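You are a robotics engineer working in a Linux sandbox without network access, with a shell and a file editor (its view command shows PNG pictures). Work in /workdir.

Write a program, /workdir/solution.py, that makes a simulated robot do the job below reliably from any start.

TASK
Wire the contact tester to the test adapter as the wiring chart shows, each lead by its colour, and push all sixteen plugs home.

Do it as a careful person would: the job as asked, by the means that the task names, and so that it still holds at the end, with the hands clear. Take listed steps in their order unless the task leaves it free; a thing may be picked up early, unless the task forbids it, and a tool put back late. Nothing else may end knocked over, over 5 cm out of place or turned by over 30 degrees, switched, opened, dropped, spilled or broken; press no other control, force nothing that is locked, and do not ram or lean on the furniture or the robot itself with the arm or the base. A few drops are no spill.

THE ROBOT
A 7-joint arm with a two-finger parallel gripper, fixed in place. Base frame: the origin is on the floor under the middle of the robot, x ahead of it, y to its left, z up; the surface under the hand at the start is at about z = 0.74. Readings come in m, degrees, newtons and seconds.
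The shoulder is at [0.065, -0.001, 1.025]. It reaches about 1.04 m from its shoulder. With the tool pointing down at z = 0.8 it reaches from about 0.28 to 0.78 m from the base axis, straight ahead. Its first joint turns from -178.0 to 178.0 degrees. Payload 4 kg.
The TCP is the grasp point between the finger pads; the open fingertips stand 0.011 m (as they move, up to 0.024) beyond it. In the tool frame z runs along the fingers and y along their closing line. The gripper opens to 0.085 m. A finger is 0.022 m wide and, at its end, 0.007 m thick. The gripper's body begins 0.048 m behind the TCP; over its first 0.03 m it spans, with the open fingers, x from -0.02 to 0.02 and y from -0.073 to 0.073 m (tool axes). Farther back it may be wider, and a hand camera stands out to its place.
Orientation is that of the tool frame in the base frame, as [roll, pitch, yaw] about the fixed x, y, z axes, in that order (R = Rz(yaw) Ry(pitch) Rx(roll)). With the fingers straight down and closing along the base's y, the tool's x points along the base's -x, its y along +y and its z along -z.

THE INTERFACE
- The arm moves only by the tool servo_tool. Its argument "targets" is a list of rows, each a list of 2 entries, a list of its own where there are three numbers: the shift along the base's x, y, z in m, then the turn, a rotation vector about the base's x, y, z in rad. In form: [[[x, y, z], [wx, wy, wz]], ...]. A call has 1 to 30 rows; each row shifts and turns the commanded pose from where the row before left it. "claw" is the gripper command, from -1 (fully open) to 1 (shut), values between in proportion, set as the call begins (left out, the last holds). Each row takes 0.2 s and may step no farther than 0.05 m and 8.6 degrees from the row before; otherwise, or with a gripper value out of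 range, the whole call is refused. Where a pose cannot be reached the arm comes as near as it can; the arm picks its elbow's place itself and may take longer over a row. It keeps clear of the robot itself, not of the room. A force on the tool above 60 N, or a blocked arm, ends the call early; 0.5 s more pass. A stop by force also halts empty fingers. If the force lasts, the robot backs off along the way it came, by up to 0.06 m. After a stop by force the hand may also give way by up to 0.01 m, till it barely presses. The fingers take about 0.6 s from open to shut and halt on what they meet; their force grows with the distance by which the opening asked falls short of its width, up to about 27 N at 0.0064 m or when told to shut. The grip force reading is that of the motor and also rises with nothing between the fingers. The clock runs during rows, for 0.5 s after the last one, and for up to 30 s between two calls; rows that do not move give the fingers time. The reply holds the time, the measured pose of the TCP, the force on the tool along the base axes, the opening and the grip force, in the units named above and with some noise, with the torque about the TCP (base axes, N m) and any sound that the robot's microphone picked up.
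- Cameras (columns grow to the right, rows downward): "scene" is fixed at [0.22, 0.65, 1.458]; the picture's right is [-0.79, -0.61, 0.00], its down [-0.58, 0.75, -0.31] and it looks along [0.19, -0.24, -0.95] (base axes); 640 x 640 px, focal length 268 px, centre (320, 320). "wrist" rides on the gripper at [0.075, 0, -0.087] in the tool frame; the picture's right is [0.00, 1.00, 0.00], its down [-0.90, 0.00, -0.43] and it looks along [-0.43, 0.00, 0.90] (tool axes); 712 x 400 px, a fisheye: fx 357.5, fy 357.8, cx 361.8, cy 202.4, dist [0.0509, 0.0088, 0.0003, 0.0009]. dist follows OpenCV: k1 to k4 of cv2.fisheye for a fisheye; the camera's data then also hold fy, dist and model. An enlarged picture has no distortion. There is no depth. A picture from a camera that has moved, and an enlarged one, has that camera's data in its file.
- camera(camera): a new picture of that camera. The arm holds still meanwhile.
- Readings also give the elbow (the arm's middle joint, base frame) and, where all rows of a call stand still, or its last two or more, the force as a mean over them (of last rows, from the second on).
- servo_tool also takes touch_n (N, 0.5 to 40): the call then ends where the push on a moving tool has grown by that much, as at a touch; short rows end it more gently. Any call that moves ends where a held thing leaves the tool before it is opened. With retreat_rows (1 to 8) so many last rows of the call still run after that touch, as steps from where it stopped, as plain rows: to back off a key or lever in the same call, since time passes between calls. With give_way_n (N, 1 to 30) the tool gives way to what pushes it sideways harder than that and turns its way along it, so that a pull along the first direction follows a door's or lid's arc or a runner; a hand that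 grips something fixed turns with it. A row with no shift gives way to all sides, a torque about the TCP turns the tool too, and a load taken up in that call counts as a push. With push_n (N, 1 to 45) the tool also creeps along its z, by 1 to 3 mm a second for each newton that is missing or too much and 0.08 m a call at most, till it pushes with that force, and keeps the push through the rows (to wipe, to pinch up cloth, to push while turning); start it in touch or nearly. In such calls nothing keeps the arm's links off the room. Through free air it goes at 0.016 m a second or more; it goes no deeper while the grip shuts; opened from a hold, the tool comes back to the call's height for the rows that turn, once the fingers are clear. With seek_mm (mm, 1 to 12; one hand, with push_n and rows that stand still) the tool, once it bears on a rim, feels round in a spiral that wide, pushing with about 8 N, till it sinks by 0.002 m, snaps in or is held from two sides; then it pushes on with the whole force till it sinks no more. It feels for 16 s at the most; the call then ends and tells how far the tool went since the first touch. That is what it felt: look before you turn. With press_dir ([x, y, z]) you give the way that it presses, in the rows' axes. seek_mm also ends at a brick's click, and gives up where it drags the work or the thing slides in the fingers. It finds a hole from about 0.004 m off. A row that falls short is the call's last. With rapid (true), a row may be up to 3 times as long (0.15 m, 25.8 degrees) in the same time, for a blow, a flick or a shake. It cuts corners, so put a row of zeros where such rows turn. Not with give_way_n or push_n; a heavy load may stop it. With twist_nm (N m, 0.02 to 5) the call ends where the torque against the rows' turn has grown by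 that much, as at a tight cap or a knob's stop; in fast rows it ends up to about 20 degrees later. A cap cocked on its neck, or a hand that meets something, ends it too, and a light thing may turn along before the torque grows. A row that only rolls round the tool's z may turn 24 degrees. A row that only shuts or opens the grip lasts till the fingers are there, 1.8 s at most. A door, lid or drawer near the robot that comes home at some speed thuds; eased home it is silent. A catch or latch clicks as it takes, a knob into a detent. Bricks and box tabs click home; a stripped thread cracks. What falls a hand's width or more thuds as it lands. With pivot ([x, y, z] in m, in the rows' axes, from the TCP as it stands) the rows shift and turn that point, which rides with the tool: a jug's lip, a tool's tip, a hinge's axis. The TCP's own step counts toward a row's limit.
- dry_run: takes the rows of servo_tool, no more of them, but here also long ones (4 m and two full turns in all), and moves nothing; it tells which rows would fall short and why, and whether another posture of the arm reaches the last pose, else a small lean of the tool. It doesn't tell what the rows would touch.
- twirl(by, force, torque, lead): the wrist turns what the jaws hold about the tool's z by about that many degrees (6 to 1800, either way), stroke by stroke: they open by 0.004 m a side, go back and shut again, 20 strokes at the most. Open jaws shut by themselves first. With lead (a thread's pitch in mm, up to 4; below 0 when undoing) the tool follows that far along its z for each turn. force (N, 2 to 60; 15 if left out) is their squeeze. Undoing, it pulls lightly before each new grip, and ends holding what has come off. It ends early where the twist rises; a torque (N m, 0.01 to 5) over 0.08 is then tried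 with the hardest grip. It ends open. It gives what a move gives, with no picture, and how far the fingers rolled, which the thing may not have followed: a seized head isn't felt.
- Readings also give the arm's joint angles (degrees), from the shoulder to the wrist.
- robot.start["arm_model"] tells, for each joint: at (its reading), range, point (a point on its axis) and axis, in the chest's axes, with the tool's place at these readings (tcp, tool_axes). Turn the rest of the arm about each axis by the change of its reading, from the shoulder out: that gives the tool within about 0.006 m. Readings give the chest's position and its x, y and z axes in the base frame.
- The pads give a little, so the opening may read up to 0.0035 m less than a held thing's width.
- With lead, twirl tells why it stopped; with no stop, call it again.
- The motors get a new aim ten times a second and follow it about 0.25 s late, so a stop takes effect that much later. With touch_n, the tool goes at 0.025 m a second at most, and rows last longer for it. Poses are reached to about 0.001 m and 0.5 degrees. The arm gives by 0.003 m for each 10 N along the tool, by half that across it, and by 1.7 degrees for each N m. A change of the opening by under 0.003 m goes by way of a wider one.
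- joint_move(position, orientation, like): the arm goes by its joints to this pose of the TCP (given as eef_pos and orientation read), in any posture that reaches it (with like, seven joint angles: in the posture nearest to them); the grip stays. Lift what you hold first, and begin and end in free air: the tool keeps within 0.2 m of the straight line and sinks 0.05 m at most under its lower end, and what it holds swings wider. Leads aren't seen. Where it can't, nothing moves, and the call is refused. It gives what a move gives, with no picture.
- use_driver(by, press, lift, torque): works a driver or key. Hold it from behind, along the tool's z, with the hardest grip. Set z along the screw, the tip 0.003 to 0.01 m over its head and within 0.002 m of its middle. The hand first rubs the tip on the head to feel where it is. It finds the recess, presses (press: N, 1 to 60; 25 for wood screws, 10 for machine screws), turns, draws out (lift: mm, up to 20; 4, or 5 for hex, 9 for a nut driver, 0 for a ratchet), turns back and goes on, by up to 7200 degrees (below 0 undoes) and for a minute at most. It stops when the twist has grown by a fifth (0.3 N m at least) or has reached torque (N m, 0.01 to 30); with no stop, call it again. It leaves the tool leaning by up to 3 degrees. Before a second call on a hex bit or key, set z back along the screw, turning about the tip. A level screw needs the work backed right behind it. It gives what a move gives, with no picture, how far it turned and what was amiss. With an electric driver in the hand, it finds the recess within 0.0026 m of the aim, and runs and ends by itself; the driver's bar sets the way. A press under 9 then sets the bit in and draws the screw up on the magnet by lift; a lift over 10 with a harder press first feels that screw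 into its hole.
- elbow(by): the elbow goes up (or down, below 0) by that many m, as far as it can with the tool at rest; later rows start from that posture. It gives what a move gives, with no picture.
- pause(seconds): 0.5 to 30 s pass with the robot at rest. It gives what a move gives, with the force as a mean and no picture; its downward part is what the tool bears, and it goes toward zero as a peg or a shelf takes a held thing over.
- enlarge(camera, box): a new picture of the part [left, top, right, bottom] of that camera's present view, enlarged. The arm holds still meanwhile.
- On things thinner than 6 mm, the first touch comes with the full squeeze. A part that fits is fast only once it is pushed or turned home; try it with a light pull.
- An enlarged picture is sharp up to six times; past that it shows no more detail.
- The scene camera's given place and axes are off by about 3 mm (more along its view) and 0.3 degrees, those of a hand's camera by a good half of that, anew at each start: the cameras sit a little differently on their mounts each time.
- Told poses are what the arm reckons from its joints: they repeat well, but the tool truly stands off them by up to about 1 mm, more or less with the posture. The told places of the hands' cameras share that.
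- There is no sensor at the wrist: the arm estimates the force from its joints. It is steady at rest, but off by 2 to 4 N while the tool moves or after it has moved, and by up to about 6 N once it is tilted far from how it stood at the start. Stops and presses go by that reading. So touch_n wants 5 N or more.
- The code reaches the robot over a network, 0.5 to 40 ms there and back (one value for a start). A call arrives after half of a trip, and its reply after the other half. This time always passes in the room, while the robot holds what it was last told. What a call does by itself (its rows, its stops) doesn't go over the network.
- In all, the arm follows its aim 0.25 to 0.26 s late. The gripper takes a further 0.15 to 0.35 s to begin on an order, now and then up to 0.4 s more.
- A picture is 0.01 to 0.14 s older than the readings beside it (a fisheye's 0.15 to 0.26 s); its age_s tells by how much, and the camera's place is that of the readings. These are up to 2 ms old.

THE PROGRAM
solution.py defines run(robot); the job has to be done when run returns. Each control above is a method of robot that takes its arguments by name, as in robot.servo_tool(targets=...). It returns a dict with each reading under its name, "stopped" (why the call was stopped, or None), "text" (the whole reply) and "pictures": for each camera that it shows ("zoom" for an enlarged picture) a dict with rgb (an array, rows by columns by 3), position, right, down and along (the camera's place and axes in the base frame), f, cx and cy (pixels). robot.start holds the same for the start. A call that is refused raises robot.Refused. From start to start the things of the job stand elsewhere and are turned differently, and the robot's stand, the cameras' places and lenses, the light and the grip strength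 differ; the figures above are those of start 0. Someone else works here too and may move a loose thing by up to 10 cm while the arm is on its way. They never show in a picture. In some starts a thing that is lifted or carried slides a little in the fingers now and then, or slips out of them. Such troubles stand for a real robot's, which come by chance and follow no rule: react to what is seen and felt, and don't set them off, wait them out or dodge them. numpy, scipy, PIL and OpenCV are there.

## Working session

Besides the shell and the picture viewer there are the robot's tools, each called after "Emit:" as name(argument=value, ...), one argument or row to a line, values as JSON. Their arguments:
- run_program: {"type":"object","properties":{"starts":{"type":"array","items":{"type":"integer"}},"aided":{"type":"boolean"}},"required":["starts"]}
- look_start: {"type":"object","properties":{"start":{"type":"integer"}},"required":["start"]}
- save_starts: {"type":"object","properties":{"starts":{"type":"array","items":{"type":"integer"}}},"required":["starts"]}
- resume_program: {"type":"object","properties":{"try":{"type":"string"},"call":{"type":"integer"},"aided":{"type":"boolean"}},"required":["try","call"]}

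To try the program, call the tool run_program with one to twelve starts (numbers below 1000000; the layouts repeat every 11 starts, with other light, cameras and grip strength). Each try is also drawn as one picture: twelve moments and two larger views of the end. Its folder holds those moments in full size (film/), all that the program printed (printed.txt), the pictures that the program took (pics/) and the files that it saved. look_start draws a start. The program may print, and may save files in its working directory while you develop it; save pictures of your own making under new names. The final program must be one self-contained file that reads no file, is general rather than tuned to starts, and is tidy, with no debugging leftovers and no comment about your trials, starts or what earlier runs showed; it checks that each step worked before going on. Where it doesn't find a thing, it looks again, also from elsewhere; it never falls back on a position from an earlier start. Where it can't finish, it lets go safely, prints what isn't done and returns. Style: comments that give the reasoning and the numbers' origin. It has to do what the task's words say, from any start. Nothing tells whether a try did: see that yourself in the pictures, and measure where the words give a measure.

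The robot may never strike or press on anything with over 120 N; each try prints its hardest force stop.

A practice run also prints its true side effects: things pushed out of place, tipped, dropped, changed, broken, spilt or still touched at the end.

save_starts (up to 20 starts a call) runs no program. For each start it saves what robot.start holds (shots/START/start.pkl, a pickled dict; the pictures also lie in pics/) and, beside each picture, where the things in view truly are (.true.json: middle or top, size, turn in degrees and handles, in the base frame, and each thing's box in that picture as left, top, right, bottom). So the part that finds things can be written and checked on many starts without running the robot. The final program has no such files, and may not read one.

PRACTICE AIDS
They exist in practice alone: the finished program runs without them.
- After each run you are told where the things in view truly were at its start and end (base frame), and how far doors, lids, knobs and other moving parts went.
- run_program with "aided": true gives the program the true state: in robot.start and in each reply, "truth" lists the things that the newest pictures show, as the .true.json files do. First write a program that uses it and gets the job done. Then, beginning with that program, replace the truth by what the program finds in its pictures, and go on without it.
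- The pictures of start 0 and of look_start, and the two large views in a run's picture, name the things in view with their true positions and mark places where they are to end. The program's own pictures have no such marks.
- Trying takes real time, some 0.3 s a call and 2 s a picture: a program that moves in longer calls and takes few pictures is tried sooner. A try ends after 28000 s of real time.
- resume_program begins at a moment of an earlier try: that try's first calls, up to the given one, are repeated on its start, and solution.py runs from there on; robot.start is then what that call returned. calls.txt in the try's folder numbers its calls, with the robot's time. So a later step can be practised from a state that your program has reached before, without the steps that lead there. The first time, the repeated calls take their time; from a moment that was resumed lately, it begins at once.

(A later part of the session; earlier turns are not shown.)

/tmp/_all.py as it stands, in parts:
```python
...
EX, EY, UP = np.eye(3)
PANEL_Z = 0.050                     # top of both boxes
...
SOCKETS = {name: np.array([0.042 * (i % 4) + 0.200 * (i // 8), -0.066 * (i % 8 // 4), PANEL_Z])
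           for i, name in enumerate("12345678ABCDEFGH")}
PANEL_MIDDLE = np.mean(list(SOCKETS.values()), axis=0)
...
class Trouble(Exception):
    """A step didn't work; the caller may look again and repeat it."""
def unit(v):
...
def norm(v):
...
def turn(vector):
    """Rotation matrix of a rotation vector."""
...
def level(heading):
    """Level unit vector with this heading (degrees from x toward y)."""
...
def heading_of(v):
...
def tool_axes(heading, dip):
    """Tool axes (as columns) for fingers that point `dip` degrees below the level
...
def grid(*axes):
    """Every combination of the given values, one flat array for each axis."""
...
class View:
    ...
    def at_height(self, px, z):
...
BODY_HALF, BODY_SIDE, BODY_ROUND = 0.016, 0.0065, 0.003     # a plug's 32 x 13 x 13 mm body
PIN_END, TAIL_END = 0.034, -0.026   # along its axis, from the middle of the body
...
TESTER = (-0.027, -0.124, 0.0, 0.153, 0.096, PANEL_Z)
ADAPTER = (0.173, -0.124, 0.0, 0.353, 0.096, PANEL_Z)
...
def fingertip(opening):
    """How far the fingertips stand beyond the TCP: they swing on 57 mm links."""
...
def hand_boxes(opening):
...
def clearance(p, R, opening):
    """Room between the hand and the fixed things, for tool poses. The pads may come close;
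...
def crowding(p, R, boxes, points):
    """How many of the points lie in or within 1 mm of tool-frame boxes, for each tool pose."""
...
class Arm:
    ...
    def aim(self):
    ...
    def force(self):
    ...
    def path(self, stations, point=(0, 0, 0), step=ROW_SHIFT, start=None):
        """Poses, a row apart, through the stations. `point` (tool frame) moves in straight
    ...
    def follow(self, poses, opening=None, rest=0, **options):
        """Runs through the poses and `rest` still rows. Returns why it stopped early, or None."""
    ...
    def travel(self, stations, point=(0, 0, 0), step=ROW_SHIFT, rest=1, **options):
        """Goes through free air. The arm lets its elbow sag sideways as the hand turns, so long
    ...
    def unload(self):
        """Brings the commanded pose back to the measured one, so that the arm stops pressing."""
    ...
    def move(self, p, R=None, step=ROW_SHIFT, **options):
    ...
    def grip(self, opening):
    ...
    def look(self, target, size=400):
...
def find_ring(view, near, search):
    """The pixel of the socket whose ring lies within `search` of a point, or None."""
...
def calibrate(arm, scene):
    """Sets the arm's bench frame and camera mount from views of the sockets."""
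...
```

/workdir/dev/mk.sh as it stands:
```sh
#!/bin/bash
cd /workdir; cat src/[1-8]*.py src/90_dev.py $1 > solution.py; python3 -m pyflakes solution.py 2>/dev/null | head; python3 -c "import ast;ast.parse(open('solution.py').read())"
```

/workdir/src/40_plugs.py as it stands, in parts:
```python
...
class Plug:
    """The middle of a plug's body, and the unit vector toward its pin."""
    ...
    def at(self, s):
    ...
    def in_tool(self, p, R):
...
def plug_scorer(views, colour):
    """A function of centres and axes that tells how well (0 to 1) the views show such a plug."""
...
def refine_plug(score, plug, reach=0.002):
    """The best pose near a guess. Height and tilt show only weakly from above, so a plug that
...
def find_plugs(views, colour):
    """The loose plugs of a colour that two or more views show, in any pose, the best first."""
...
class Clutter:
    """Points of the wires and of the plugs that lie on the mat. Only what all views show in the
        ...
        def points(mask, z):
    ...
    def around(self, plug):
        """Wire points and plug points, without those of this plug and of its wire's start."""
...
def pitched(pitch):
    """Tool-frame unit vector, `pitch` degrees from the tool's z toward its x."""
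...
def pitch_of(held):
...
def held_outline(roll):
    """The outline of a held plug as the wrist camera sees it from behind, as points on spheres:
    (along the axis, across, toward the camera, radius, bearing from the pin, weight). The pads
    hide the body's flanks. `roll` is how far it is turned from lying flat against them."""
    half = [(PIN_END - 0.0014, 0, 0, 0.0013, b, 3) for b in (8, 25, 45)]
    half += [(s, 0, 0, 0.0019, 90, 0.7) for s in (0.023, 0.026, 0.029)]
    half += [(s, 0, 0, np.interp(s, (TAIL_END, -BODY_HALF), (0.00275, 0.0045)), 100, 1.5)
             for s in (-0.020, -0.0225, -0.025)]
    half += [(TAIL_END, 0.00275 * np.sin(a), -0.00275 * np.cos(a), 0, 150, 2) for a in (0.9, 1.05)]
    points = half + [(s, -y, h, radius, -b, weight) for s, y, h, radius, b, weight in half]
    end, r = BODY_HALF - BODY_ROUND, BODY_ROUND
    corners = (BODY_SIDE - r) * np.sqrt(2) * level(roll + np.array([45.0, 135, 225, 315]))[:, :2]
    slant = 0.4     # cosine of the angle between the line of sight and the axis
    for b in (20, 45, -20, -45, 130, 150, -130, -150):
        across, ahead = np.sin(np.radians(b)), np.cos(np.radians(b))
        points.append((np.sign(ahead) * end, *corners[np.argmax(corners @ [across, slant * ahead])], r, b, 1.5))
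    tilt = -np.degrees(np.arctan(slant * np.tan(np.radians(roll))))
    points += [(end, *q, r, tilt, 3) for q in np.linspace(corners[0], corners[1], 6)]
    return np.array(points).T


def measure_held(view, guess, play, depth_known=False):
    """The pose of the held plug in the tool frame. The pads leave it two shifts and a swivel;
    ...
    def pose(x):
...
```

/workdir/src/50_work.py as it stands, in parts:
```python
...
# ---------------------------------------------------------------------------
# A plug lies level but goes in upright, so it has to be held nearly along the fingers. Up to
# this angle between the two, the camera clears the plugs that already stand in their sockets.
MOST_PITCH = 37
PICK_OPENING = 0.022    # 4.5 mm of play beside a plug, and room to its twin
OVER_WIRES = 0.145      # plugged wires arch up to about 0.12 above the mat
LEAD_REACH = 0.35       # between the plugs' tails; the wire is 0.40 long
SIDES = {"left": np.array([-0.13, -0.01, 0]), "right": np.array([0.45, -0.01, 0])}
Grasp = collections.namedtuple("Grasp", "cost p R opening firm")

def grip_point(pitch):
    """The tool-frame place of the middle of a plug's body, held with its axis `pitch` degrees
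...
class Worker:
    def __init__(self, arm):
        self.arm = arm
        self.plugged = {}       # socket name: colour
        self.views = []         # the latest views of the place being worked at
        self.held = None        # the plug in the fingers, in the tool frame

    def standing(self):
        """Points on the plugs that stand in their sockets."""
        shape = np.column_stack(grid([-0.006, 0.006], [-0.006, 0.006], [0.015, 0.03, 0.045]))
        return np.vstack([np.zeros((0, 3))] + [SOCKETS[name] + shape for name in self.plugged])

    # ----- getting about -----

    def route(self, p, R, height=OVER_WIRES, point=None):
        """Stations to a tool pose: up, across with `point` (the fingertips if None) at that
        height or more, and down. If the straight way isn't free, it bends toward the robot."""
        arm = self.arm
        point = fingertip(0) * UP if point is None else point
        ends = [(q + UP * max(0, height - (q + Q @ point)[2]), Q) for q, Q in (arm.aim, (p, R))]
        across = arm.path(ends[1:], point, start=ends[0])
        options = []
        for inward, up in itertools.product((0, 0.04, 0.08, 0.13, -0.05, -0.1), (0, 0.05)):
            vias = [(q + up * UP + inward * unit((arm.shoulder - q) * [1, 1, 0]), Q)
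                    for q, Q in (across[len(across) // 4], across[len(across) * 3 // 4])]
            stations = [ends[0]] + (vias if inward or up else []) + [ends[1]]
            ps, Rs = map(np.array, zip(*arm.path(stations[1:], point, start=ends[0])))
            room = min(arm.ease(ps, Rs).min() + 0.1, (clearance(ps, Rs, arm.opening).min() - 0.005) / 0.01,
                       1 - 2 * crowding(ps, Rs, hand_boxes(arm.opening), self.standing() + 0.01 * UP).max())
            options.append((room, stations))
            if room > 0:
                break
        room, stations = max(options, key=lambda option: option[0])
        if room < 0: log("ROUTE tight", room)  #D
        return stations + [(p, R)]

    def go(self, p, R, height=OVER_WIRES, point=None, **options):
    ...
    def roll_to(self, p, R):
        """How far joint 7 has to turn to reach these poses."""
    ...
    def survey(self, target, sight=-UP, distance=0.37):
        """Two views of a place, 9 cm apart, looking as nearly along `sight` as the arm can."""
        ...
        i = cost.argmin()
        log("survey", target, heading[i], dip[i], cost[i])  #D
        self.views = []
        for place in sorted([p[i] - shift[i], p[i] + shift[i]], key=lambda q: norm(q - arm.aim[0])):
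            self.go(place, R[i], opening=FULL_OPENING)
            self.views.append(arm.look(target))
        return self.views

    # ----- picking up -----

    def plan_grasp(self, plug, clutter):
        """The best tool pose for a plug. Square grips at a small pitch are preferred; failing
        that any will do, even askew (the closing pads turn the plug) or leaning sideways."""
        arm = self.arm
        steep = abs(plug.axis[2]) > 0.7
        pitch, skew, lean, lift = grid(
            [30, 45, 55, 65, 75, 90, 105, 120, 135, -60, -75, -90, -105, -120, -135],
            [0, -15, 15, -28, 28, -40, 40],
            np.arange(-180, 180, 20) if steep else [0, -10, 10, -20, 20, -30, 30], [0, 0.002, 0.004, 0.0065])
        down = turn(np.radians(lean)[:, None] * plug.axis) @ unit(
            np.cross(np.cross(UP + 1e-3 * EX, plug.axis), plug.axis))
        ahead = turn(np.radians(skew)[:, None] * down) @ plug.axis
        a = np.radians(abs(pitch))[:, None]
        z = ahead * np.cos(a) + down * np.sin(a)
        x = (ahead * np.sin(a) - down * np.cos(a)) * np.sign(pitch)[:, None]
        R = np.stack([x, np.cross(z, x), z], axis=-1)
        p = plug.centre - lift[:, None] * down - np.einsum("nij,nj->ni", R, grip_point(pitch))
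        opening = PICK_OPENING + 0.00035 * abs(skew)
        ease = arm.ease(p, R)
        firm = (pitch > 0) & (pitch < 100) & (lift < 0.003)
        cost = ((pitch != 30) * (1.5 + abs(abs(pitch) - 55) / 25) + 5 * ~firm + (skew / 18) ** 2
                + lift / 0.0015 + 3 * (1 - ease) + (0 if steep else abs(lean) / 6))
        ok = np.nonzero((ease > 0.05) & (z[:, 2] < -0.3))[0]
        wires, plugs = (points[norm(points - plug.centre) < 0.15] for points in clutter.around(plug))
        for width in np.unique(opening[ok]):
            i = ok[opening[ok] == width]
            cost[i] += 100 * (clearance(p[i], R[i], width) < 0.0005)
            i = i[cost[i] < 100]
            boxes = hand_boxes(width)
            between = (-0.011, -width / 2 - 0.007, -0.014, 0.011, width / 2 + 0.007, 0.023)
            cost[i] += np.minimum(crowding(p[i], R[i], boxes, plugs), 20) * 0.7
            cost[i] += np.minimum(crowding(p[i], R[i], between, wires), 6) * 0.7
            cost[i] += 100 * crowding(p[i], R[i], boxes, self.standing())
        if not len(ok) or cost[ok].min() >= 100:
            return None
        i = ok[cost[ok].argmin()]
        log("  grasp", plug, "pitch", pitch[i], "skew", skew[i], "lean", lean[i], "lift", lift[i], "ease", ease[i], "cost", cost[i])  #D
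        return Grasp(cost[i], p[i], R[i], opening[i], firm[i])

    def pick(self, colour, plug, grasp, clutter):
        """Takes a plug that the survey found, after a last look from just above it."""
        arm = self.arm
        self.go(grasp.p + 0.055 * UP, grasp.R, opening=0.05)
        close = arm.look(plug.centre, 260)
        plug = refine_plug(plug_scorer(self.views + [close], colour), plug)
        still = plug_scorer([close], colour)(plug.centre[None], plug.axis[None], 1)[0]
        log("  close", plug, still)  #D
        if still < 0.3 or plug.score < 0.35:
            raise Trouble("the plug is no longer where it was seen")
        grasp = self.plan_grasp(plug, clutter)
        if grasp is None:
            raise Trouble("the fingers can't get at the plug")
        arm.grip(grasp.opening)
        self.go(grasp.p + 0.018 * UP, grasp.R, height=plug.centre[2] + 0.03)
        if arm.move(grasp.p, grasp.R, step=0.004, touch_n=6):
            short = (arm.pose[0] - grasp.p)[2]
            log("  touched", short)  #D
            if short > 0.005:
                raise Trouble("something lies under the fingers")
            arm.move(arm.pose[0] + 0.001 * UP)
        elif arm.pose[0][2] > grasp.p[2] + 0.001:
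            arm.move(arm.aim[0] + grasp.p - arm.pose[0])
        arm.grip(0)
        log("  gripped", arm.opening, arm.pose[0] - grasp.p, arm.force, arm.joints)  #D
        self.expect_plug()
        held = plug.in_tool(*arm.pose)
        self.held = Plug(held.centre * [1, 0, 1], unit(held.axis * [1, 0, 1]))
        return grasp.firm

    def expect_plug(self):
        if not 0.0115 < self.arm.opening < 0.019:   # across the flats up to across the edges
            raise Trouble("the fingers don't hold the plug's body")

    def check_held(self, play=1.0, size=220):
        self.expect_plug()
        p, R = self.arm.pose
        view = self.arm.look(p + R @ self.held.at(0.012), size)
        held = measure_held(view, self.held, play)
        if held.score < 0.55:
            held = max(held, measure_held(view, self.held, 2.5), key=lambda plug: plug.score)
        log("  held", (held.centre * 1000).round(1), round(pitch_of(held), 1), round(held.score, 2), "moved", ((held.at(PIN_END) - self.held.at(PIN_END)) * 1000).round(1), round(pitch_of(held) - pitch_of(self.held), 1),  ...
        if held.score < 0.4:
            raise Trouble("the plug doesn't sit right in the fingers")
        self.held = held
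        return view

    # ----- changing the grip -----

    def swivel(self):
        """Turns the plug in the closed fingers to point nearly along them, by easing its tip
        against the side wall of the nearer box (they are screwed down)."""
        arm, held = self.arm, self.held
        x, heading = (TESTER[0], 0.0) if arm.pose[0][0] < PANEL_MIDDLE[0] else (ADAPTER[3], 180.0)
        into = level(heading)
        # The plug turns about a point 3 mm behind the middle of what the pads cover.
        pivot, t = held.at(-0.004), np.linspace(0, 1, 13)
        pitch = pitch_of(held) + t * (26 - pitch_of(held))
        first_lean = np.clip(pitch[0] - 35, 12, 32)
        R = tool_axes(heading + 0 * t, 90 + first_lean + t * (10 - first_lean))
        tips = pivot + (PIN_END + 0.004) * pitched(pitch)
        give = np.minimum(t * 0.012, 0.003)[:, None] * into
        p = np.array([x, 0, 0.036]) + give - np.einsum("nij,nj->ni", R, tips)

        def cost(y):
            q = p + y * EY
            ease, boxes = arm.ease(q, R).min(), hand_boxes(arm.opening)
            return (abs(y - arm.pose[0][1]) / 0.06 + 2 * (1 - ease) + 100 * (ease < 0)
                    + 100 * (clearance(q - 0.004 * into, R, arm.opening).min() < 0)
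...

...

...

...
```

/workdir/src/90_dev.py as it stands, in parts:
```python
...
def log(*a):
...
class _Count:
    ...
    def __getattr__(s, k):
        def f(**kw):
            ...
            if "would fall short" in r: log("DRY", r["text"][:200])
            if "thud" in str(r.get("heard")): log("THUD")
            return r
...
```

```bash
cd /workdir; cp -r src dev/src_v1; python3 - <<'EOF'
import re
s=open('src/50_work.py').read()
head=s[:s.index("    # ----- picking up -----")]
head=head.replace('''# A plug lies level but goes in upright, so it has to be held nearly along the fingers. Up to
# this angle between the two, the camera clears the plugs that already stand in their sockets.
MOST_PITCH = 37
''','''# A plug lies level but goes in upright, so it is swivelled in the fingers till it points nearly
# along them. At this pitch the camera still sees the pin, and stays above the plugged wires.
WORK_PITCH = 12.0
LIGHT_GRIP = 0.011      # an opening 2 mm under a plug's width squeezes it with about 8 N
''').replace("OVER_WIRES = 0.145 ","OVER_WIRES = 0.135 ").replace('"cost p R opening firm"','"cost p R opening"').replace("LEAD_REACH = 0.35 ","LEAD_REACH = 0.30 ")
body='''    # ----- picking up -----

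    def plan_grasp(self, plug, clutter):
        """The best tool pose for a plug. Square grips with the pin toward the camera are preferred;
        failing that any will do, even askew (the closing pads turn the plug) or leaning sideways."""
        arm = self.arm
        steep = abs(plug.axis[2]) > 0.7
        pitch, skew, lean, lift = grid(
            [30, 45, 55, 65, 75, 90, 100, -55, -65, -75, -90, -100],
            [0, -15, 15, -28, 28, -40, 40],
            np.arange(-180, 180, 20) if steep else [0, -10, 10, -20, 20, -30, 30], [0, 0.002, 0.004])
        down = turn(np.radians(lean)[:, None] * plug.axis) @ unit(
            np.cross(np.cross(UP + 1e-3 * EX, plug.axis), plug.axis))
        ahead = turn(np.radians(skew)[:, None] * down) @ plug.axis
        a = np.radians(abs(pitch))[:, None]
        z = ahead * np.cos(a) + down * np.sin(a)
        x = (ahead * np.sin(a) - down * np.cos(a)) * np.sign(pitch)[:, None]
        R = np.stack([x, np.cross(z, x), z], axis=-1)
        p = plug.centre - lift[:, None] * down - np.einsum("nij,nj->ni", R, grip_point(pitch))
        opening = PICK_OPENING + 0.00035 * abs(skew)
        ease = arm.ease(p, R)
        cost = (abs(abs(pitch) - 60) / 20 + 4 * (pitch < 0) + (skew / 16) ** 2
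                + lift / 0.0012 + 3 * (1 - ease) + (0 if steep else abs(lean) / 6))
        ok = np.nonzero((ease > 0.05) & (z[:, 2] < -0.3))[0]
        wires, plugs = (points[norm(points - plug.centre) < 0.15] for points in clutter.around(plug))
        for width in np.unique(opening[ok]):
            i = ok[opening[ok] == width]
            for rise in (0, 0.03, 0.06):
                cost[i] += 100 * (clearance(p[i] + rise * UP, R[i], width) < 0.0005)
                i = i[cost[i] < 100]
            boxes = hand_boxes(width)
            between = (-0.011, -width / 2 - 0.007, -0.014, 0.011, width / 2 + 0.007, 0.023)
            cost[i] += np.minimum(crowding(p[i], R[i], boxes, plugs), 20) * 0.7
            cost[i] += np.minimum(crowding(p[i], R[i], between, wires), 6) * 0.7
            cost[i] += 100 * crowding(p[i], R[i], boxes, self.standing())
            cost[i] += 2 * np.sqrt(crowding(p[i], R[i], boxes, self.arches()))
        if not len(ok) or cost[ok].min() >= 100:
            return None
        i = ok[cost[ok].argmin()]
        log("  grasp", plug, "pitch", pitch[i], "skew", skew[i], "lean", lean[i], "lift", lift[i], "ease", ease[i], "cost", cost[i])  #D
        return Grasp(cost[i], p[i], R[i], opening[i])

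    def pick(self, colour, plug, grasp, clutter):
        """Takes a plug that the survey found, after a last look from just above it."""
        arm = self.arm
        self.go(grasp.p + 0.055 * UP, grasp.R, opening=0.05)
        close = arm.look(plug.centre, 260)
        plug = refine_plug(plug_scorer(self.views + [close], colour), plug)
        still = plug_scorer([close], colour)(plug.centre[None], plug.axis[None], 1)[0]
        log("  close", plug, still)  #D
        if still < 0.3 or plug.score < 0.35:
            raise Trouble("the plug is no longer where it was seen")
        grasp = self.plan_grasp(plug, clutter)
        if grasp is None:
            raise Trouble("the fingers can't get at the plug")
        arm.grip(grasp.opening)
        self.go(grasp.p + 0.018 * UP, grasp.R, height=plug.centre[2] + 0.03)
        if arm.move(grasp.p, grasp.R, step=0.004, touch_n=6):
            short = (arm.pose[0] - grasp.p)[2]
            log("  touched", short)  #D
            if short > 0.005:
                raise Trouble("something lies under the fingers")
            arm.move(arm.pose[0] + 0.001 * UP)
        elif arm.pose[0][2] > grasp.p[2] + 0.001:
            arm.move(arm.aim[0] + grasp.p - arm.pose[0])
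        arm.grip(LIGHT_GRIP)
        log("  gripped", arm.opening, arm.pose[0] - grasp.p, arm.force, arm.joints, arm.reply["finger_force"])  #D
        self.expect_plug()
        held = plug.in_tool(*arm.pose)
        self.held = Plug(held.centre * [1, 0, 1], unit(held.axis * [1, 0, 1]))

    def expect_plug(self):
        if not 0.012 < self.arm.opening < 0.019:    # across the flats up to across the edges
            self.held = None
            raise Trouble("the fingers don't hold the plug's body")

    def check_held(self, play=1.0, size=220):
        """Corrects the held plug's pose by a picture, if that shows it clearly enough."""
        self.expect_plug()
        p, R = self.arm.pose
        view = self.arm.look(p + R @ self.held.at(0.012), size)
        held = measure_held(view, self.held, play)
        if held.score < 0.55:
            held = max(held, measure_held(view, self.held, 2.5), key=lambda plug: plug.score)
        log("  held", (held.centre * 1000).round(1), round(pitch_of(held), 1), round(held.score, 2), "moved", ((held.at(PIN_END) - self.held.at(PIN_END)) * 1000).round(1), round(pitch_of(held) - pitch_of(self.held), 1), self.arm.opening, "guess", *self.held.centre, pitch_of(self.held))  #D
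        if held.score > 0.45:
            self.held = held
        return view

    def swivel(self):
        """Turns the plug in the fingers to the working pitch, by easing its tip against the side
        wall of the nearer box (they are screwed down). A hard grip would stick and jump."""
        arm, held = self.arm, self.held
        x, into = (TESTER[0], EX) if arm.pose[0][0] < PANEL_MIDDLE[0] else (ADAPTER[3], -EX)
        facing = 1 if pitch_of(held) > WORK_PITCH else -1      # is the camera toward the wall?
        # The plug turns about a point some 4 mm behind the middle of what the pads cover.
        pivot = held.at(-0.004)
        pitch = np.linspace(pitch_of(held), WORK_PITCH, 11)
        # Its slope from upright: over 70 degrees it would slide, under 18 its body would touch.
        slope = np.linspace(np.clip(facing * pitch[0], 18, 70), 18, 11)
        R = tool_axes(heading_of(facing * into) + 0 * pitch, 90 + pitch - facing * slope)
        tips = pivot + (PIN_END + 0.004) * pitched(pitch)
        p = np.array([x, 0, 0.035]) - np.einsum("nij,nj->ni", R, tips)

        def cost(y):
            q = p + y * EY
            ease, boxes = arm.ease(q, R).min(), hand_boxes(arm.opening)
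            return (abs(y - arm.pose[0][1]) / 0.06 + 2 * (1 - ease) + 100 * (ease < 0)
                    + 100 * (clearance(q - 0.004 * into, R, arm.opening).min() < 0)
                    + 10 * crowding(q, R, boxes, self.standing()).max()
                    + np.sqrt(crowding(q, R, boxes, self.arches()).max()))

        y = min(np.arange(-0.11, 0.075, 0.011), key=cost)
        log("  swivel", y, cost(y), pitch[0])  #D
        p += y * EY
        self.go(p[0] - 0.012 * into, R[0], height=0.065, point=tips[0], step=0.03)
        self.expect_plug()
        arm.follow(arm.path([(p[0], R[0])], step=0.005) + list(zip(p[1:], R[1:])), rest=1)
        q, Q = arm.pose
        gap = (x * EX - q - Q @ pivot) @ into - 0.001
        axis = into * gap - UP * np.sqrt(max((PIN_END + 0.004) ** 2 - gap ** 2, 0))
        axis = unit(axis @ Q * [1, 0, 1])
        self.held = Plug(pivot + 0.004 * axis, axis)
        log("  swivelled", (q - p[-1]) * 1000, arm.force, pitch_of(self.held), arm.opening)  #D
        arm.grip(0)
        arm.travel([(p[-1] - 0.016 * into, R[-1]), (p[-1] - 0.03 * into + 0.025 * UP, R[-1])], step=0.015)
        self.check_held(1.2)

    def put_down(self, spot):
        """Lays the held plug on the mat: pin first, then tipping it over toward its wire."""
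        arm, tip = self.arm, self.held.at(PIN_END)
        heading, dip = grid(np.arange(-180, 180, 15.0), [45.0, 60, 75, 90])
        R = tool_axes(heading, dip)
        lowest = np.minimum((R @ tip)[:, 2], (R @ (fingertip(0) * UP - 0.011 * EX))[:, 2])
        p = spot - (R @ tip) * [1, 1, 0] + (0.004 - lowest[:, None]) * UP
        cost = (dip / 20 + self.roll_to(p, R) / 45 + 100 * (arm.ease(p, R) < 0.1)
                + 100 * (clearance(p, R, PICK_OPENING) < 0.001))
        i = cost.argmin()
        self.go(p[i] + 0.02 * UP, R[i], point=tip, step=0.03)
        arm.move(p[i], step=0.004, touch_n=6)
        self.let_go()

    def let_go(self):
        """Opens the fingers and draws them straight up out of the wires."""
        arm, self.held = self.arm, None
        arm.grip(PICK_OPENING)
        p, R = arm.aim
        p = p - 0.02 * R[:, 2]
        arm.follow(arm.path([(p, R), (p + UP * max(0, OVER_WIRES + 0.035 - p[2]), R)], step=0.015))

    # ----- plugging in -----

    def plan_stance(self, name):
        """Tool axes with the held plug upright over a socket. Little roll keeps the wire from
        winding round the fingers; the camera should look past the standing plugs."""
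        arm, held = self.arm, self.held
        heading = np.arange(-180, 180, 5.0)
        R = tool_axes(heading, np.full_like(heading, 90 + pitch_of(held)))
        p = SOCKETS[name] - R @ held.at(BODY_HALF)
        ease = np.minimum(arm.ease(p, R), arm.ease(p + 0.11 * UP, R))
        boxes, standing = hand_boxes(PICK_OPENING), self.standing()
        cost = (3 * (1 - ease) + (self.roll_to(p, R) / 60) ** 2 + 100 * (ease < 0)
                + 100 * (clearance(p + 0.015 * UP, R, PICK_OPENING) < 0.005)
                + 5 * crowding(p, R, boxes, standing)
                + 0.3 * np.sqrt(crowding(p, R, boxes, standing + 0.03 * UP))
                + 0.3 * np.sqrt(crowding(p, R, (0.01, -0.018, -0.06, 0.06, 0.018, 0.06), standing)))
        i = cost.argmin()
        log("  stance", name, heading[i], ease[i], cost[i])  #D
        return R[i]

    def carry(self, name, anchor):
        """Brings the pin over a socket. If the lead's other plug is in, the way is a high arc round
        that one, so that no slack trails through the standing plugs."""
        arm, R, tip = self.arm, self.plan_stance(name), self.held.at(PIN_END)
        goal = SOCKETS[name] + (OVER_WIRES - PANEL_Z) * UP
        if anchor is not None:
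            start = self.pin_tip()
            places = np.linspace(start, goal, 7)[:-1]
            away = norm((places - SOCKETS[anchor])[:, :2])
            # With both plugs upright, their tips are as far apart as their tails.
            places[:, 2] = PANEL_Z - 0.018 + np.sqrt(np.maximum(LEAD_REACH ** 2 - away ** 2, 0.1 ** 2))
            places[0, 2] = OVER_WIRES
            stations = [(places[0] - arm.aim[1] @ tip, arm.aim[1])]
            for place in places[1:]:
                while place[2] > OVER_WIRES and arm.ease(place - R @ tip, R) < 0.1:
                    place[2] -= 0.01
                stations.append((place - R @ tip, R))
            arm.travel(stations + [(goal - R @ tip, R)], tip, step=0.03)
        else:
            self.go(goal - R @ tip, R, point=tip, step=0.03)
        self.expect_plug()

    def pin_tip(self):
        p, R = self.arm.pose
        return p + R @ self.held.at(PIN_END)

    def upright(self, spot):
        """The tool pose, at its present heading, with the plug upright and its tip at a spot."""
        R = tool_axes(heading_of(self.arm.aim[1][:, 0]), 90 + pitch_of(self.held))
        return spot - R @ self.held.at(PIN_END), R

    def peck(self, spot):
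        """Lowers the pin on a spot till it meets something; returns the height of its tip."""
        arm = self.arm
        p, R = self.upright(spot + 0.008 * UP)
        if self.pin_tip()[2] < PANEL_Z + 0.003:
            arm.move(np.append(arm.aim[0][:2], p[2]), step=0.008)
        arm.move(p, R, step=0.006)
        # Friction in the joints leaves the arm a millimetre or two off, so it corrects on the way.
        for _ in range(2):
            arm.move(arm.aim[0] - 0.7 * (self.pin_tip() - spot) * [1, 1, 0] - 0.002 * UP)
        error = (self.pin_tip() - spot) * [1, 1, 0]
        arm.move(arm.aim[0] - 0.7 * error - 0.014 * UP, step=0.0025, touch_n=8)
        log("  peck", (error * 1000).round(1), ((self.pin_tip() - spot) * 1000).round(1), arm.force.round(1), bool(arm.reply["stopped"]))  #D
        return self.pin_tip()[2]

    def find_hole(self, name):
        """Gets the pin a few millimetres into a socket. Returns whether it did."""
        arm, socket = self.arm, SOCKETS[name]
        arm.move(*self.upright(socket + 0.016 * UP), step=0.015, rest=2)
        view = self.check_held(0.6, 270)
        px = find_ring(view, socket, 0.004)
        if px is not None:
            socket = view.at_height(px, PANEL_Z)
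        log("  ring", None if px is None else ((socket - SOCKETS[name]) * 1000).round(1))  #D
        ahead, aside = (level(heading_of(arm.aim[1][:, 0]) + a) for a in (0, 90))
        # A touch beside the hole tells how far the tip really is from the camera.
        floor = self.peck(socket + 0.006 * aside)
        sight = unit(self.held.at(PIN_END) - arm.mount[0])
        self.held.centre = self.held.centre + sight * (PANEL_Z - floor) / (arm.pose[1] @ sight)[2]
        return any(self.peck(socket + 0.0025 * (a * ahead + b * aside)) < PANEL_Z - 0.004
                   for a, b in [(0, 0), (1, 0), (-1, 0), (0, 1), (0, -1), (2, 0), (-2, 0)])

    def sweep(self, name, reach):
        """Rakes wires away from a socket with the pin, which never crosses them on the way back."""
        arm, socket = self.arm, SOCKETS[name]
        arm.move(np.append(arm.aim[0][:2], self.upright(socket + 0.006 * UP)[0][2]), step=0.006)
        places = [socket + 0.002 * UP]
        for way in (reach * EY, -reach * EY, 0.014 * EX, -0.014 * EX):    # the neighbours are near in x
            places += [socket + 0.005 * unit(way) + 0.001 * UP, socket + way + 0.001 * UP, places[0]]
        arm.follow(arm.path([self.upright(place) for place in places], step=0.008))

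    def push(self):
        """Pushes the held plug the rest of the way. Returns whether it snapped home."""
        arm = self.arm
        # It takes about 17 N, for which the arm gives 5 to 10 mm.
        rest = 0.018 - (PANEL_Z - self.pin_tip()[2])
        arm.move(arm.pose[0] - (rest + 0.013) * UP, step=0.003, touch_n=24)
        log("  push", ((self.pin_tip()[2] - PANEL_Z) * 1000).round(1), arm.force.round(1), arm.heard, bool(arm.reply["stopped"]), arm.opening, arm.reply["finger_force"])  #D
        home = "snap" in arm.heard
        arm.unload()
        return home

    def press(self, name):
        """Presses on the shoulders of a standing plug, where the fingers can't slide. Starts with
        open fingers round the plug, and returns how high it still stands."""
        arm, socket = self.arm, SOCKETS[name]
        R = tool_axes(heading_of(arm.aim[1][:, 0]), 90.0)
        home = socket + (2 * BODY_HALF + fingertip(0.009)) * UP
        arm.move(home + 0.016 * UP, R, step=0.01)
        arm.grip(0.009)     # the tail's root is that thick
        arm.move(home - 0.02 * UP, step=0.003, touch_n=30)
        height = (arm.pose[0] - home)[2]
        log("  press", ((arm.pose[0] - home) * 1000).round(1), arm.force.round(1), arm.heard, bool(arm.reply["stopped"]), arm.opening)  #D
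        snapped = "snap" in arm.heard
        arm.unload()
        return 0.0 if snapped else height

    def insert(self, colour, name):
        arm = self.arm
        for attempt in range(4):
            if attempt:
                self.sweep(name, 0.02 + 0.005 * attempt)
            if not self.find_hole(name):
                continue
            home = self.push()
            self.plugged[name] = colour
            if not home:
                arm.grip(PICK_OPENING)
                height = self.press(name)
                home = height < 0.0012
            if home or attempt == 3:
                break
            self.unplug(name, height)
        else:
            raise Trouble("the pin didn't find its socket")
        self.headings[name] = heading_of(arm.aim[1][:, 0])
        self.let_go()
        arm.look(SOCKETS[name], 300)  #D
        log("RESULT", colour, name, "home" if home else "NOT HOME")  #D

    def unplug(self, name, height=0.0):
        """Draws out a standing plug, starting with the fingers over it."""
        arm = self.arm
        self.held = Plug(np.array([-0.002, 0, 0.020]), pitched(WORK_PITCH))
        arm.grip(PICK_OPENING)
        arm.move(*self.upright(SOCKETS[name] + (height - 0.018) * UP), step=0.008)
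        arm.grip(0)
        log("  unplug", arm.opening)  #D
        self.expect_plug()
        del self.plugged[name]
        arm.move(arm.aim[0] + 0.03 * UP, step=0.004)
        log("  unplugged", arm.heard, arm.force, arm.opening)  #D
'''
head=head.replace('''        self.views = [] ''','''        self.headings = {}      # socket name: the hand's heading as the plug went in
        self.views = [] ''',1)
head=head.replace('''    # ----- getting about -----''','''    def arches(self):
        """Points where the wires of the standing plugs may arch."""
        shape = np.column_stack(grid([-0.024, 0, 0.024], [-0.024, 0, 0.024], [0.05, 0.07]))
        return np.vstack([np.zeros((0, 3))] + [SOCKETS[name] + shape for name in self.plugged])

    # ----- getting about -----''')
head=head.replace("self.standing() + 0.01 * UP).max())","self.arches()).max() ** 0.5)")
open('src/50_work.py','w').write(head+body+"\n\n")
s=open('src/40_plugs.py').read()
s=s.replace("slant = 0.4 ","slant = 0.7 ").replace("(0.023, 0.026, 0.029)","(0.025, 0.0275, 0.030)")
open('src/40_plugs.py','w').write(s)
s=open('src/90_dev.py').read()
s=s.replace('''if "thud" in str(r.get("heard")): log("THUD")''','''if r.get("heard"): log("HEARD", r["heard"])''')
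open('src/90_dev.py','w').write(s)
EOF
cat > dev/e9.py <<'EOF'
def st(arm,tag):
    (p,R),(a,A)=arm.pose,arm.aim
    log(tag,(p[2]*1000).round(1),((p-a)*1000).round(1),arm.force.round(1),arm.opening,arm.reply['finger_force'])
def take(w,colour,side,neg=False):
    views=w.survey(SIDES[side]);plugs=[p for p in find_plugs(views,colour) if p.score>.7 and p.centre[2]<0.04];cl=Clutter(views)
    log(colour,'x',plugs)
    plug=max(plugs,key=lambda p:abs(p.centre[1]))
    if neg:
        R=tool_axes(heading_of(plug.axis)+180,105.);p=plug.centre-R@grip_point(-75.)
        g=Grasp(0,p,R,PICK_OPENING);old=w.plan_grasp;w.plan_grasp=lambda *a:g
        log('ease',w.arm.ease(p,R))
    w.pick(colour,plug,w.plan_grasp(plug,cl),cl)
    if neg: w.plan_grasp=old
    w.swivel()
def run(robot):
    arm=Arm(robot)
    calibrate(arm,robot.start['pictures']['scene'])
    w=Worker(arm)
    take(w,'blue','left')
    arm.follow([],opening=LIGHT_GRIP,rest=5);st(arm,'loosened');w.check_held();arm.grip(0)
    w.carry('2',None);w.find_hole('2');w.push()
    for i in range(12):
        arm.move(arm.aim[0]+0.001*UP,rest=2);st(arm,'pull')
    for i in range(16):
        arm.move(arm.aim[0]-0.0013*UP,rest=2);st(arm,'push')
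    arm.unload();arm.grip(PICK_OPENING);w.plugged['2']='blue'
    h=w.press('2');w.unplug('2',0);w.sweep('2',0.025);w.find_hole('2')
    arm.move(arm.aim[0]-0.004*UP);arm.unload();arm.grip(PICK_OPENING);w.plugged['2']='blue';w.press('2');w.let_go()
    take(w,'blue','left');w.carry('F','2');w.insert('blue','F')
    take(w,'orange','left',True);w.carry('7',None);w.insert('orange','7')
EOF
dev/mk.sh dev/e9.py
```

```text
(no output)
```

Emit:
run_program(
  starts=[1],
  aided=true,
)

```text
start 1: the program ran to its end; ended at 260 s after 193 calls; force stops 0; side effects: none; picture: runs/013_start1/film.png
truly, at the start (base frame, m): red test lead middle [0.719, -0.014, 0.744]; red test plug middle [0.652, 0.09, 0.746], turned -164.0 degrees; red test plug middle [0.689, 0.107, 0.746], turned 155.0 degrees; blue test lead middle [0.273, 0.61, 0.743]; blue test plug middle [0.343, 0.508, 0.746], turned 136.0 degrees; blue test plug middle [0.372, 0.536, 0.746], turned 133.0 degrees; yellow test lead middle [0.88, 0.135, 0.743]; yellow test plug middle [0.798, 0.227, 0.746], turned 134.0 degrees; yellow test plug middle [0.831, 0.249, 0.746], turned 120.0 degrees; green test lead middle [0.136, 0.559, 0.743]; green test plug middle [0.189, 0.447, 0.746], turned 130.0 degrees; green test plug middle [0.222, 0.47, 0.746], turned 120.0 degrees; white test lead middle [0.342, 0.727, 0.743]; white test plug middle [0.382, 0.61, 0.746], turned 124.0 degrees; white test plug middle [0.418, 0.629, 0.746], turned 114.0 degrees; black test lead middle [0.699, -0.077, 0.744]
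truly, at the end (base frame, m): red test lead middle [0.719, -0.014, 0.744]; red test plug middle [0.652, 0.09, 0.746], turned -164.0 degrees; red test plug middle [0.689, 0.107, 0.746], turned 155.0 degrees; blue test lead middle [0.518, 0.348, 0.816]; blue test plug middle [0.521, 0.223, 0.8], turned 136.0 degrees; blue test plug middle [0.424, 0.404, 0.802], turned -90.0 degrees; yellow test lead middle [0.88, 0.135, 0.743]; yellow test plug middle [0.798, 0.227, 0.746], turned 134.0 degrees; yellow test plug middle [0.831, 0.249, 0.746], turned 120.0 degrees; green test lead middle [0.136, 0.559, 0.743]; green test plug middle [0.189, 0.447, 0.746], turned 130.0 degrees; green test plug middle [0.222, 0.47, 0.746], turned 122.0 degrees; white test lead middle [0.342, 0.727, 0.743]; white test plug middle [0.382, 0.61, 0.746], turned 124.0 degrees; white test plug middle [0.418, 0.629, 0.746], turned 114.0 degrees; black test lead middle [0.699, -0.077, 0.744]
```

```bash
cd /workdir; tail -n +8 runs/013_start1/log.txt | grep -v "survey\|grasp" | cut -c1-130
```

```text
[13 18/16] blue x [Plug([-92.1  56.8   6.5] h0 up0 s0.91), Plug([-92.8  16.7   6.5] h-1 up0 s0.90)]
[16 23/20]   close Plug([-93.1  56.8   6.5] h-1 up0 s0.86) 0.8328
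[20 28/23]   gripped 0.0132 [ 0.0003 -0.0004 -0.0004] [ 1.9959 -0.8014  1.09  ] [  77.8   67.7   17.6   49.3    6.5   75.1 -117.4]
[20 28/23]   swivel 0.055 0.0254 65.0
[22 34/29]   swivelled [-2.5325 -0.3798  0.7552] [-2.1882 -1.6315  1.7   ] 15.0845 0.0128
[25 36/33]   held [-7.  -0.3 23.8] 17.3 0.65 moved [ 0.2 -0.3 -0.9] 2.2 0.0128 guess -0.0059 -0.0 0.0244 15.0845
[26 38/35] loosened 117.0 [ 0.1  0.3 -0.2] [ 1.  -1.3  0.8] 0.0128 9.0
[27 38/36]   held [-6.7 -0.3 23.6] 17.0 0.65 moved [ 0.1 -0.  -0.2] -0.2 0.0128 guess -0.007 -0.0003 0.0238 17.2595
[28 40/37]   stance 2 -45.0 1.0 0.0013
[31 44/46]   held [-6.7 -0.3 23.6] 16.9 0.85 moved [-0.1  0.   0.1] -0.1 0.0128 guess -0.0067 -0.0003 0.0236 17.0345
[31 44/46]   ring [-1.9  2.2 -0. ]
[35 49/51]   peck [0.1 0.8 0. ] [ 1.2 -0.3 -1.3] [ 1.9 -1.2  0.7] True
[40 53/57]   peck [-0.3 -0.7  0. ] [-0.2 -0.2 -0.2] [ 2.1 -0.7  0. ] True
[45 58/62]   peck [0.8 0.  0. ] [ 1.2  1.2 -8.1] [4.2 1.7 3.6] False
[46 58/64] HEARD snap
[46 60/64]   push -17.7 [ 3.7 -4.9 21.5] snap False 0.0128 45.1
[48 62/65] pull 85.6 [-0.1  0.1 -1. ] [ 2.4  1.7 -3. ] 0.0128 45.0
[49 63/67] pull 85.7 [-0.1  0.1 -1.9] [ 2.7  1.5 -6. ] 0.0128 44.8
[50 64/67] pull 85.7 [-0.1  0.1 -2.9] [ 3.1  0.8 -9.3] 0.0128 44.5
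[51 65/68] pull 86.5 [-0.6 -0.  -3.1] [  3.1   0.1 -10.8] 0.0128 45.1
[52 66/69] pull 87.6 [-0.3 -0.  -3. ] [  2.7  -0.9 -11.2] 0.0128 44.5
[53 67/70] pull 88.8 [-0.4 -0.  -2.8] [  2.6  -1.7 -11.4] 0.0128 45.2
[54 68/71] pull 93.8 [-0.3 -0.   1.2] [ 2.9 -5.1 -6.1] 0.0128 44.6
[55 70/72] pull 95.0 [-0.2  0.1  1.4] [ 2.1 -6.1 -3.8] 0.0128 44.8
[56 71/73] pull 95.9 [-0.2 -0.2  1.3] [ 1.6 -5.4 -3.5] 0.0128 45.2
[57 71/74] HEARD pop
[57 72/74] pull 98.3 [-0.2 -0.2  2.7] [ 2.  -5.7 -2. ] 0.0128 44.8
[58 73/74] pull 99.0 [-0.2 -0.1  2.4] [ 2.3 -5.4 -2.1] 0.0128 44.8
[59 74/76] pull 99.8 [-0.3  0.3  2.2] [ 1.9 -5.3 -1.5] 0.0128 45.2
[60 75/76] push 99.8 [-0.4  0.4  3.5] [ 1.9 -5.8 -0.6] 0.0128 44.8
[61 76/77] push 99.6 [-0.2  0.2  4.6] [ 2.4 -7.5  2.3] 0.0128 45.0
[62 78/78] push 98.8 [-0.2  0.1  5.1] [ 2.5 -7.8  3.1] 0.0128 45.1
[63 79/79] push 97.8 [-0.   0.1  5.4] [ 3.  -7.4  2.8] 0.0128 44.7
[64 80/80] push 95.1 [-0.1 -0.   4. ] [ 3.6 -6.6  1.8] 0.0128 45.2
[65 81/81] push 94.3 [-0.2  0.1  4.5] [ 3.4 -6.8  1.3] 0.0128 44.6
[66 82/82] push 92.6 [-0.1  0.1  4.1] [ 2.2 -6.1  1.4] 0.0128 44.7
[67 83/83] push 92.2 [-0.1  0.1  5. ] [ 3.1 -6.   3.2] 0.0128 44.6
[68 84/84] push 92.2 [-0.1  0.1  6.3] [ 3.2 -6.8  5. ] 0.0128 45.0
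[69 86/85] push 91.9 [-0.1 -0.   7.3] [ 3.4 -6.9  6.1] 0.0128 44.5
[70 87/85] push 91.1 [-0.1 -0.1  7.8] [ 3.2 -7.3  7.6] 0.0128 45.3
[71 88/86] push 90.5 [-0.2  0.1  8.5] [ 2.7 -7.6  9.6] 0.0128 45.5
[72 89/87] push 89.8 [0.1 0.3 9.1] [ 3.1 -8.9 11. ] 0.0128 44.3
[73 90/88] push 89.6 [ 0.1  0.3 10.2] [ 3.1 -9.3 11.6] 0.0128 44.4
[74 90/89] HEARD snap
[74 91/89] push 86.5 [-0.4  0.1  8.4] [ 3.6 -8.   8.4] 0.0128 44.7
[75 92/90] push 85.5 [-0.2 -0.1  8.7] [ 3.7 -7.7  8.6] 0.0128 44.9
[80 100/96]   press [0.7 1.1 0.4] [ 1.6 -0.1  3. ]  True 0.0084
[84 104/100]   unplug 0.0132
[85 104/102] HEARD pop
[85 106/102]   unplugged pop [ 1.2019  0.0735 -2.7   ] 0.0132
[89 114/113]   held [-4.6 -0.3 19.9] 13.4 0.82 moved [-1.8 -0.7 -0.3] 1.4 0.0128 guess -0.002 0.0 0.02 12.0
[89 114/113]   ring [-1.5  1.8 -0. ]
[93 118/117]   peck [ 0.3 -1.4  0. ] [ 0.7 -0.1 -1.2] [ 2.5 -2.2  0. ] True
[98 122/123]   peck [ 0.1 -0.   0. ] [0.5 0.5 0.1] [ 2.5 -1.5 -1. ] True
[103 127/128]   peck [-0.2  0.1  0. ] [ 1.1  1.6 -7.7] [2.9 1.1 3.1] False
[109 132/135] HEARD snap
[109 136/135]   press [0.7 1.1 0.2] [ 3.1 -1.1  2.4] snap True 0.0084
[116 144/143] blue x [Plug([-59.7   1.3   6.5] h-99 up0 s0.87)]
[121 154/148]   close Plug([-59.5   1.6   6.5] h-99 up0 s0.81) 0.7341
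[122 156/149] ROUTE tight -0.0712
[125 160/151]   gripped 0.014 [-0.0012 -0.0015 -0.0012] [ 3.6493 -0.246   1.11  ] [ 57.4  52.1 -18.   85.8  40.8  49.6 105. ] 12.8
[125 160/151]   swivel -0.099 1.6258 100.1831
[129 172/167]   swivelled [-1.6165 -0.5343 -2.0984] [ 1.0612 -0.2096 -0.1   ] 13.3106 0.0132
[133 176/173]   held [-8.2  0.1 28.9] 30.9 0.34 moved [ 4.7 -0.3 -2.1] 17.6 0.0132 guess -0.0033 0.0 0.0271 13.3106
[133 176/173]   stance F -65.0 1.0 0.0018
[140 188/188]   held [-7.1  0.4 26.7] 33.0 0.44 moved [ 6.9 -0.4 -5. ] 19.7 0.0132 guess -0.0033 0.0 0.0271 13.3106
[140 188/188]   ring None
[144 193/193]   peck [ 0.3 -0.   0. ] [ -0.1  -0.1 -12.5] [ 0.8 -1.2  0.2] False
[149 198/197]   peck [ 0.4 -0.7  0. ] [ -0.7   0.3 -12.1] [ 1.6 -0.1 -1. ] False
[150 200/200]   push -18.3 [ 1.1 -1.8 -0.6]  True 0.0128 38.9
[155 208/205]   press [ -0.3  -0.6 -18.6] [-0.5 -1.5  4. ]  False 0.0096
[159 211/210] RESULT blue F home
[163 217/215] orange x [Plug([-105.7  -18.6    6.5] h1 up0 s0.94), Plug([-99.1 -60.6   6.5] h-1 up0 s0.93)]
[163 217/215] ease 1.0
[166 224/218]   close Plug([-99.4 -60.1  10. ] h-0 up3 s0.90) 0.881
[170 230/221]   gripped 0.0132 [-0.0005  0.0002 -0.0002] [1.7137 1.9344 2.26  ] [ 61.4  52.8 -20.5  84.8  35.3  57.9  36.1] 13.5
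[170 230/221]   swivel -0.055 0.0907 -77.6571
[173 236/228]   swivelled [-4.6528  0.557   1.4582] [-2.2684  2.3988  1.8   ] 5.0459 0.0128
[176 239/232]   held [ 3.6 -0.3 20.6] 3.5 0.78 moved [-2.4 -0.4 -0.7] -1.6 0.0128 guess 0.0051 0.0 0.0214 5.0459
[176 239/232]   stance 7 140.0 1.0 0.0004
[179 244/240]   held [ 3.9 -0.3 20.7] -1.1 0.73 moved [-2.4  0.   0.2] -4.6 0.0128 guess 0.0036 -0.0003 0.0206 3.4709
[179 244/240]   ring [ 1.  -0.2 -0. ]
[183 248/244]   peck [-0.4  0.3  0. ] [-0.3 -0.3 -1.9] [ 1.5 -1.3  1.4] True
[188 253/249]   peck [0.2 0.  0. ] [-1.   2.4 -8.2] [-0.5  4.2  2.3] False
[189 253/251] HEARD snap
[189 255/251]   push -17.9 [ 0.1 -0.6 -0.5] snap True 0.0128 40.8
[193 259/256] RESULT orange 7 home
```

```bash
cd /workdir/dev; python3 sh.py 013_start1 4 480 25 31 121 133 140 159 176 179
```

```text
8
```

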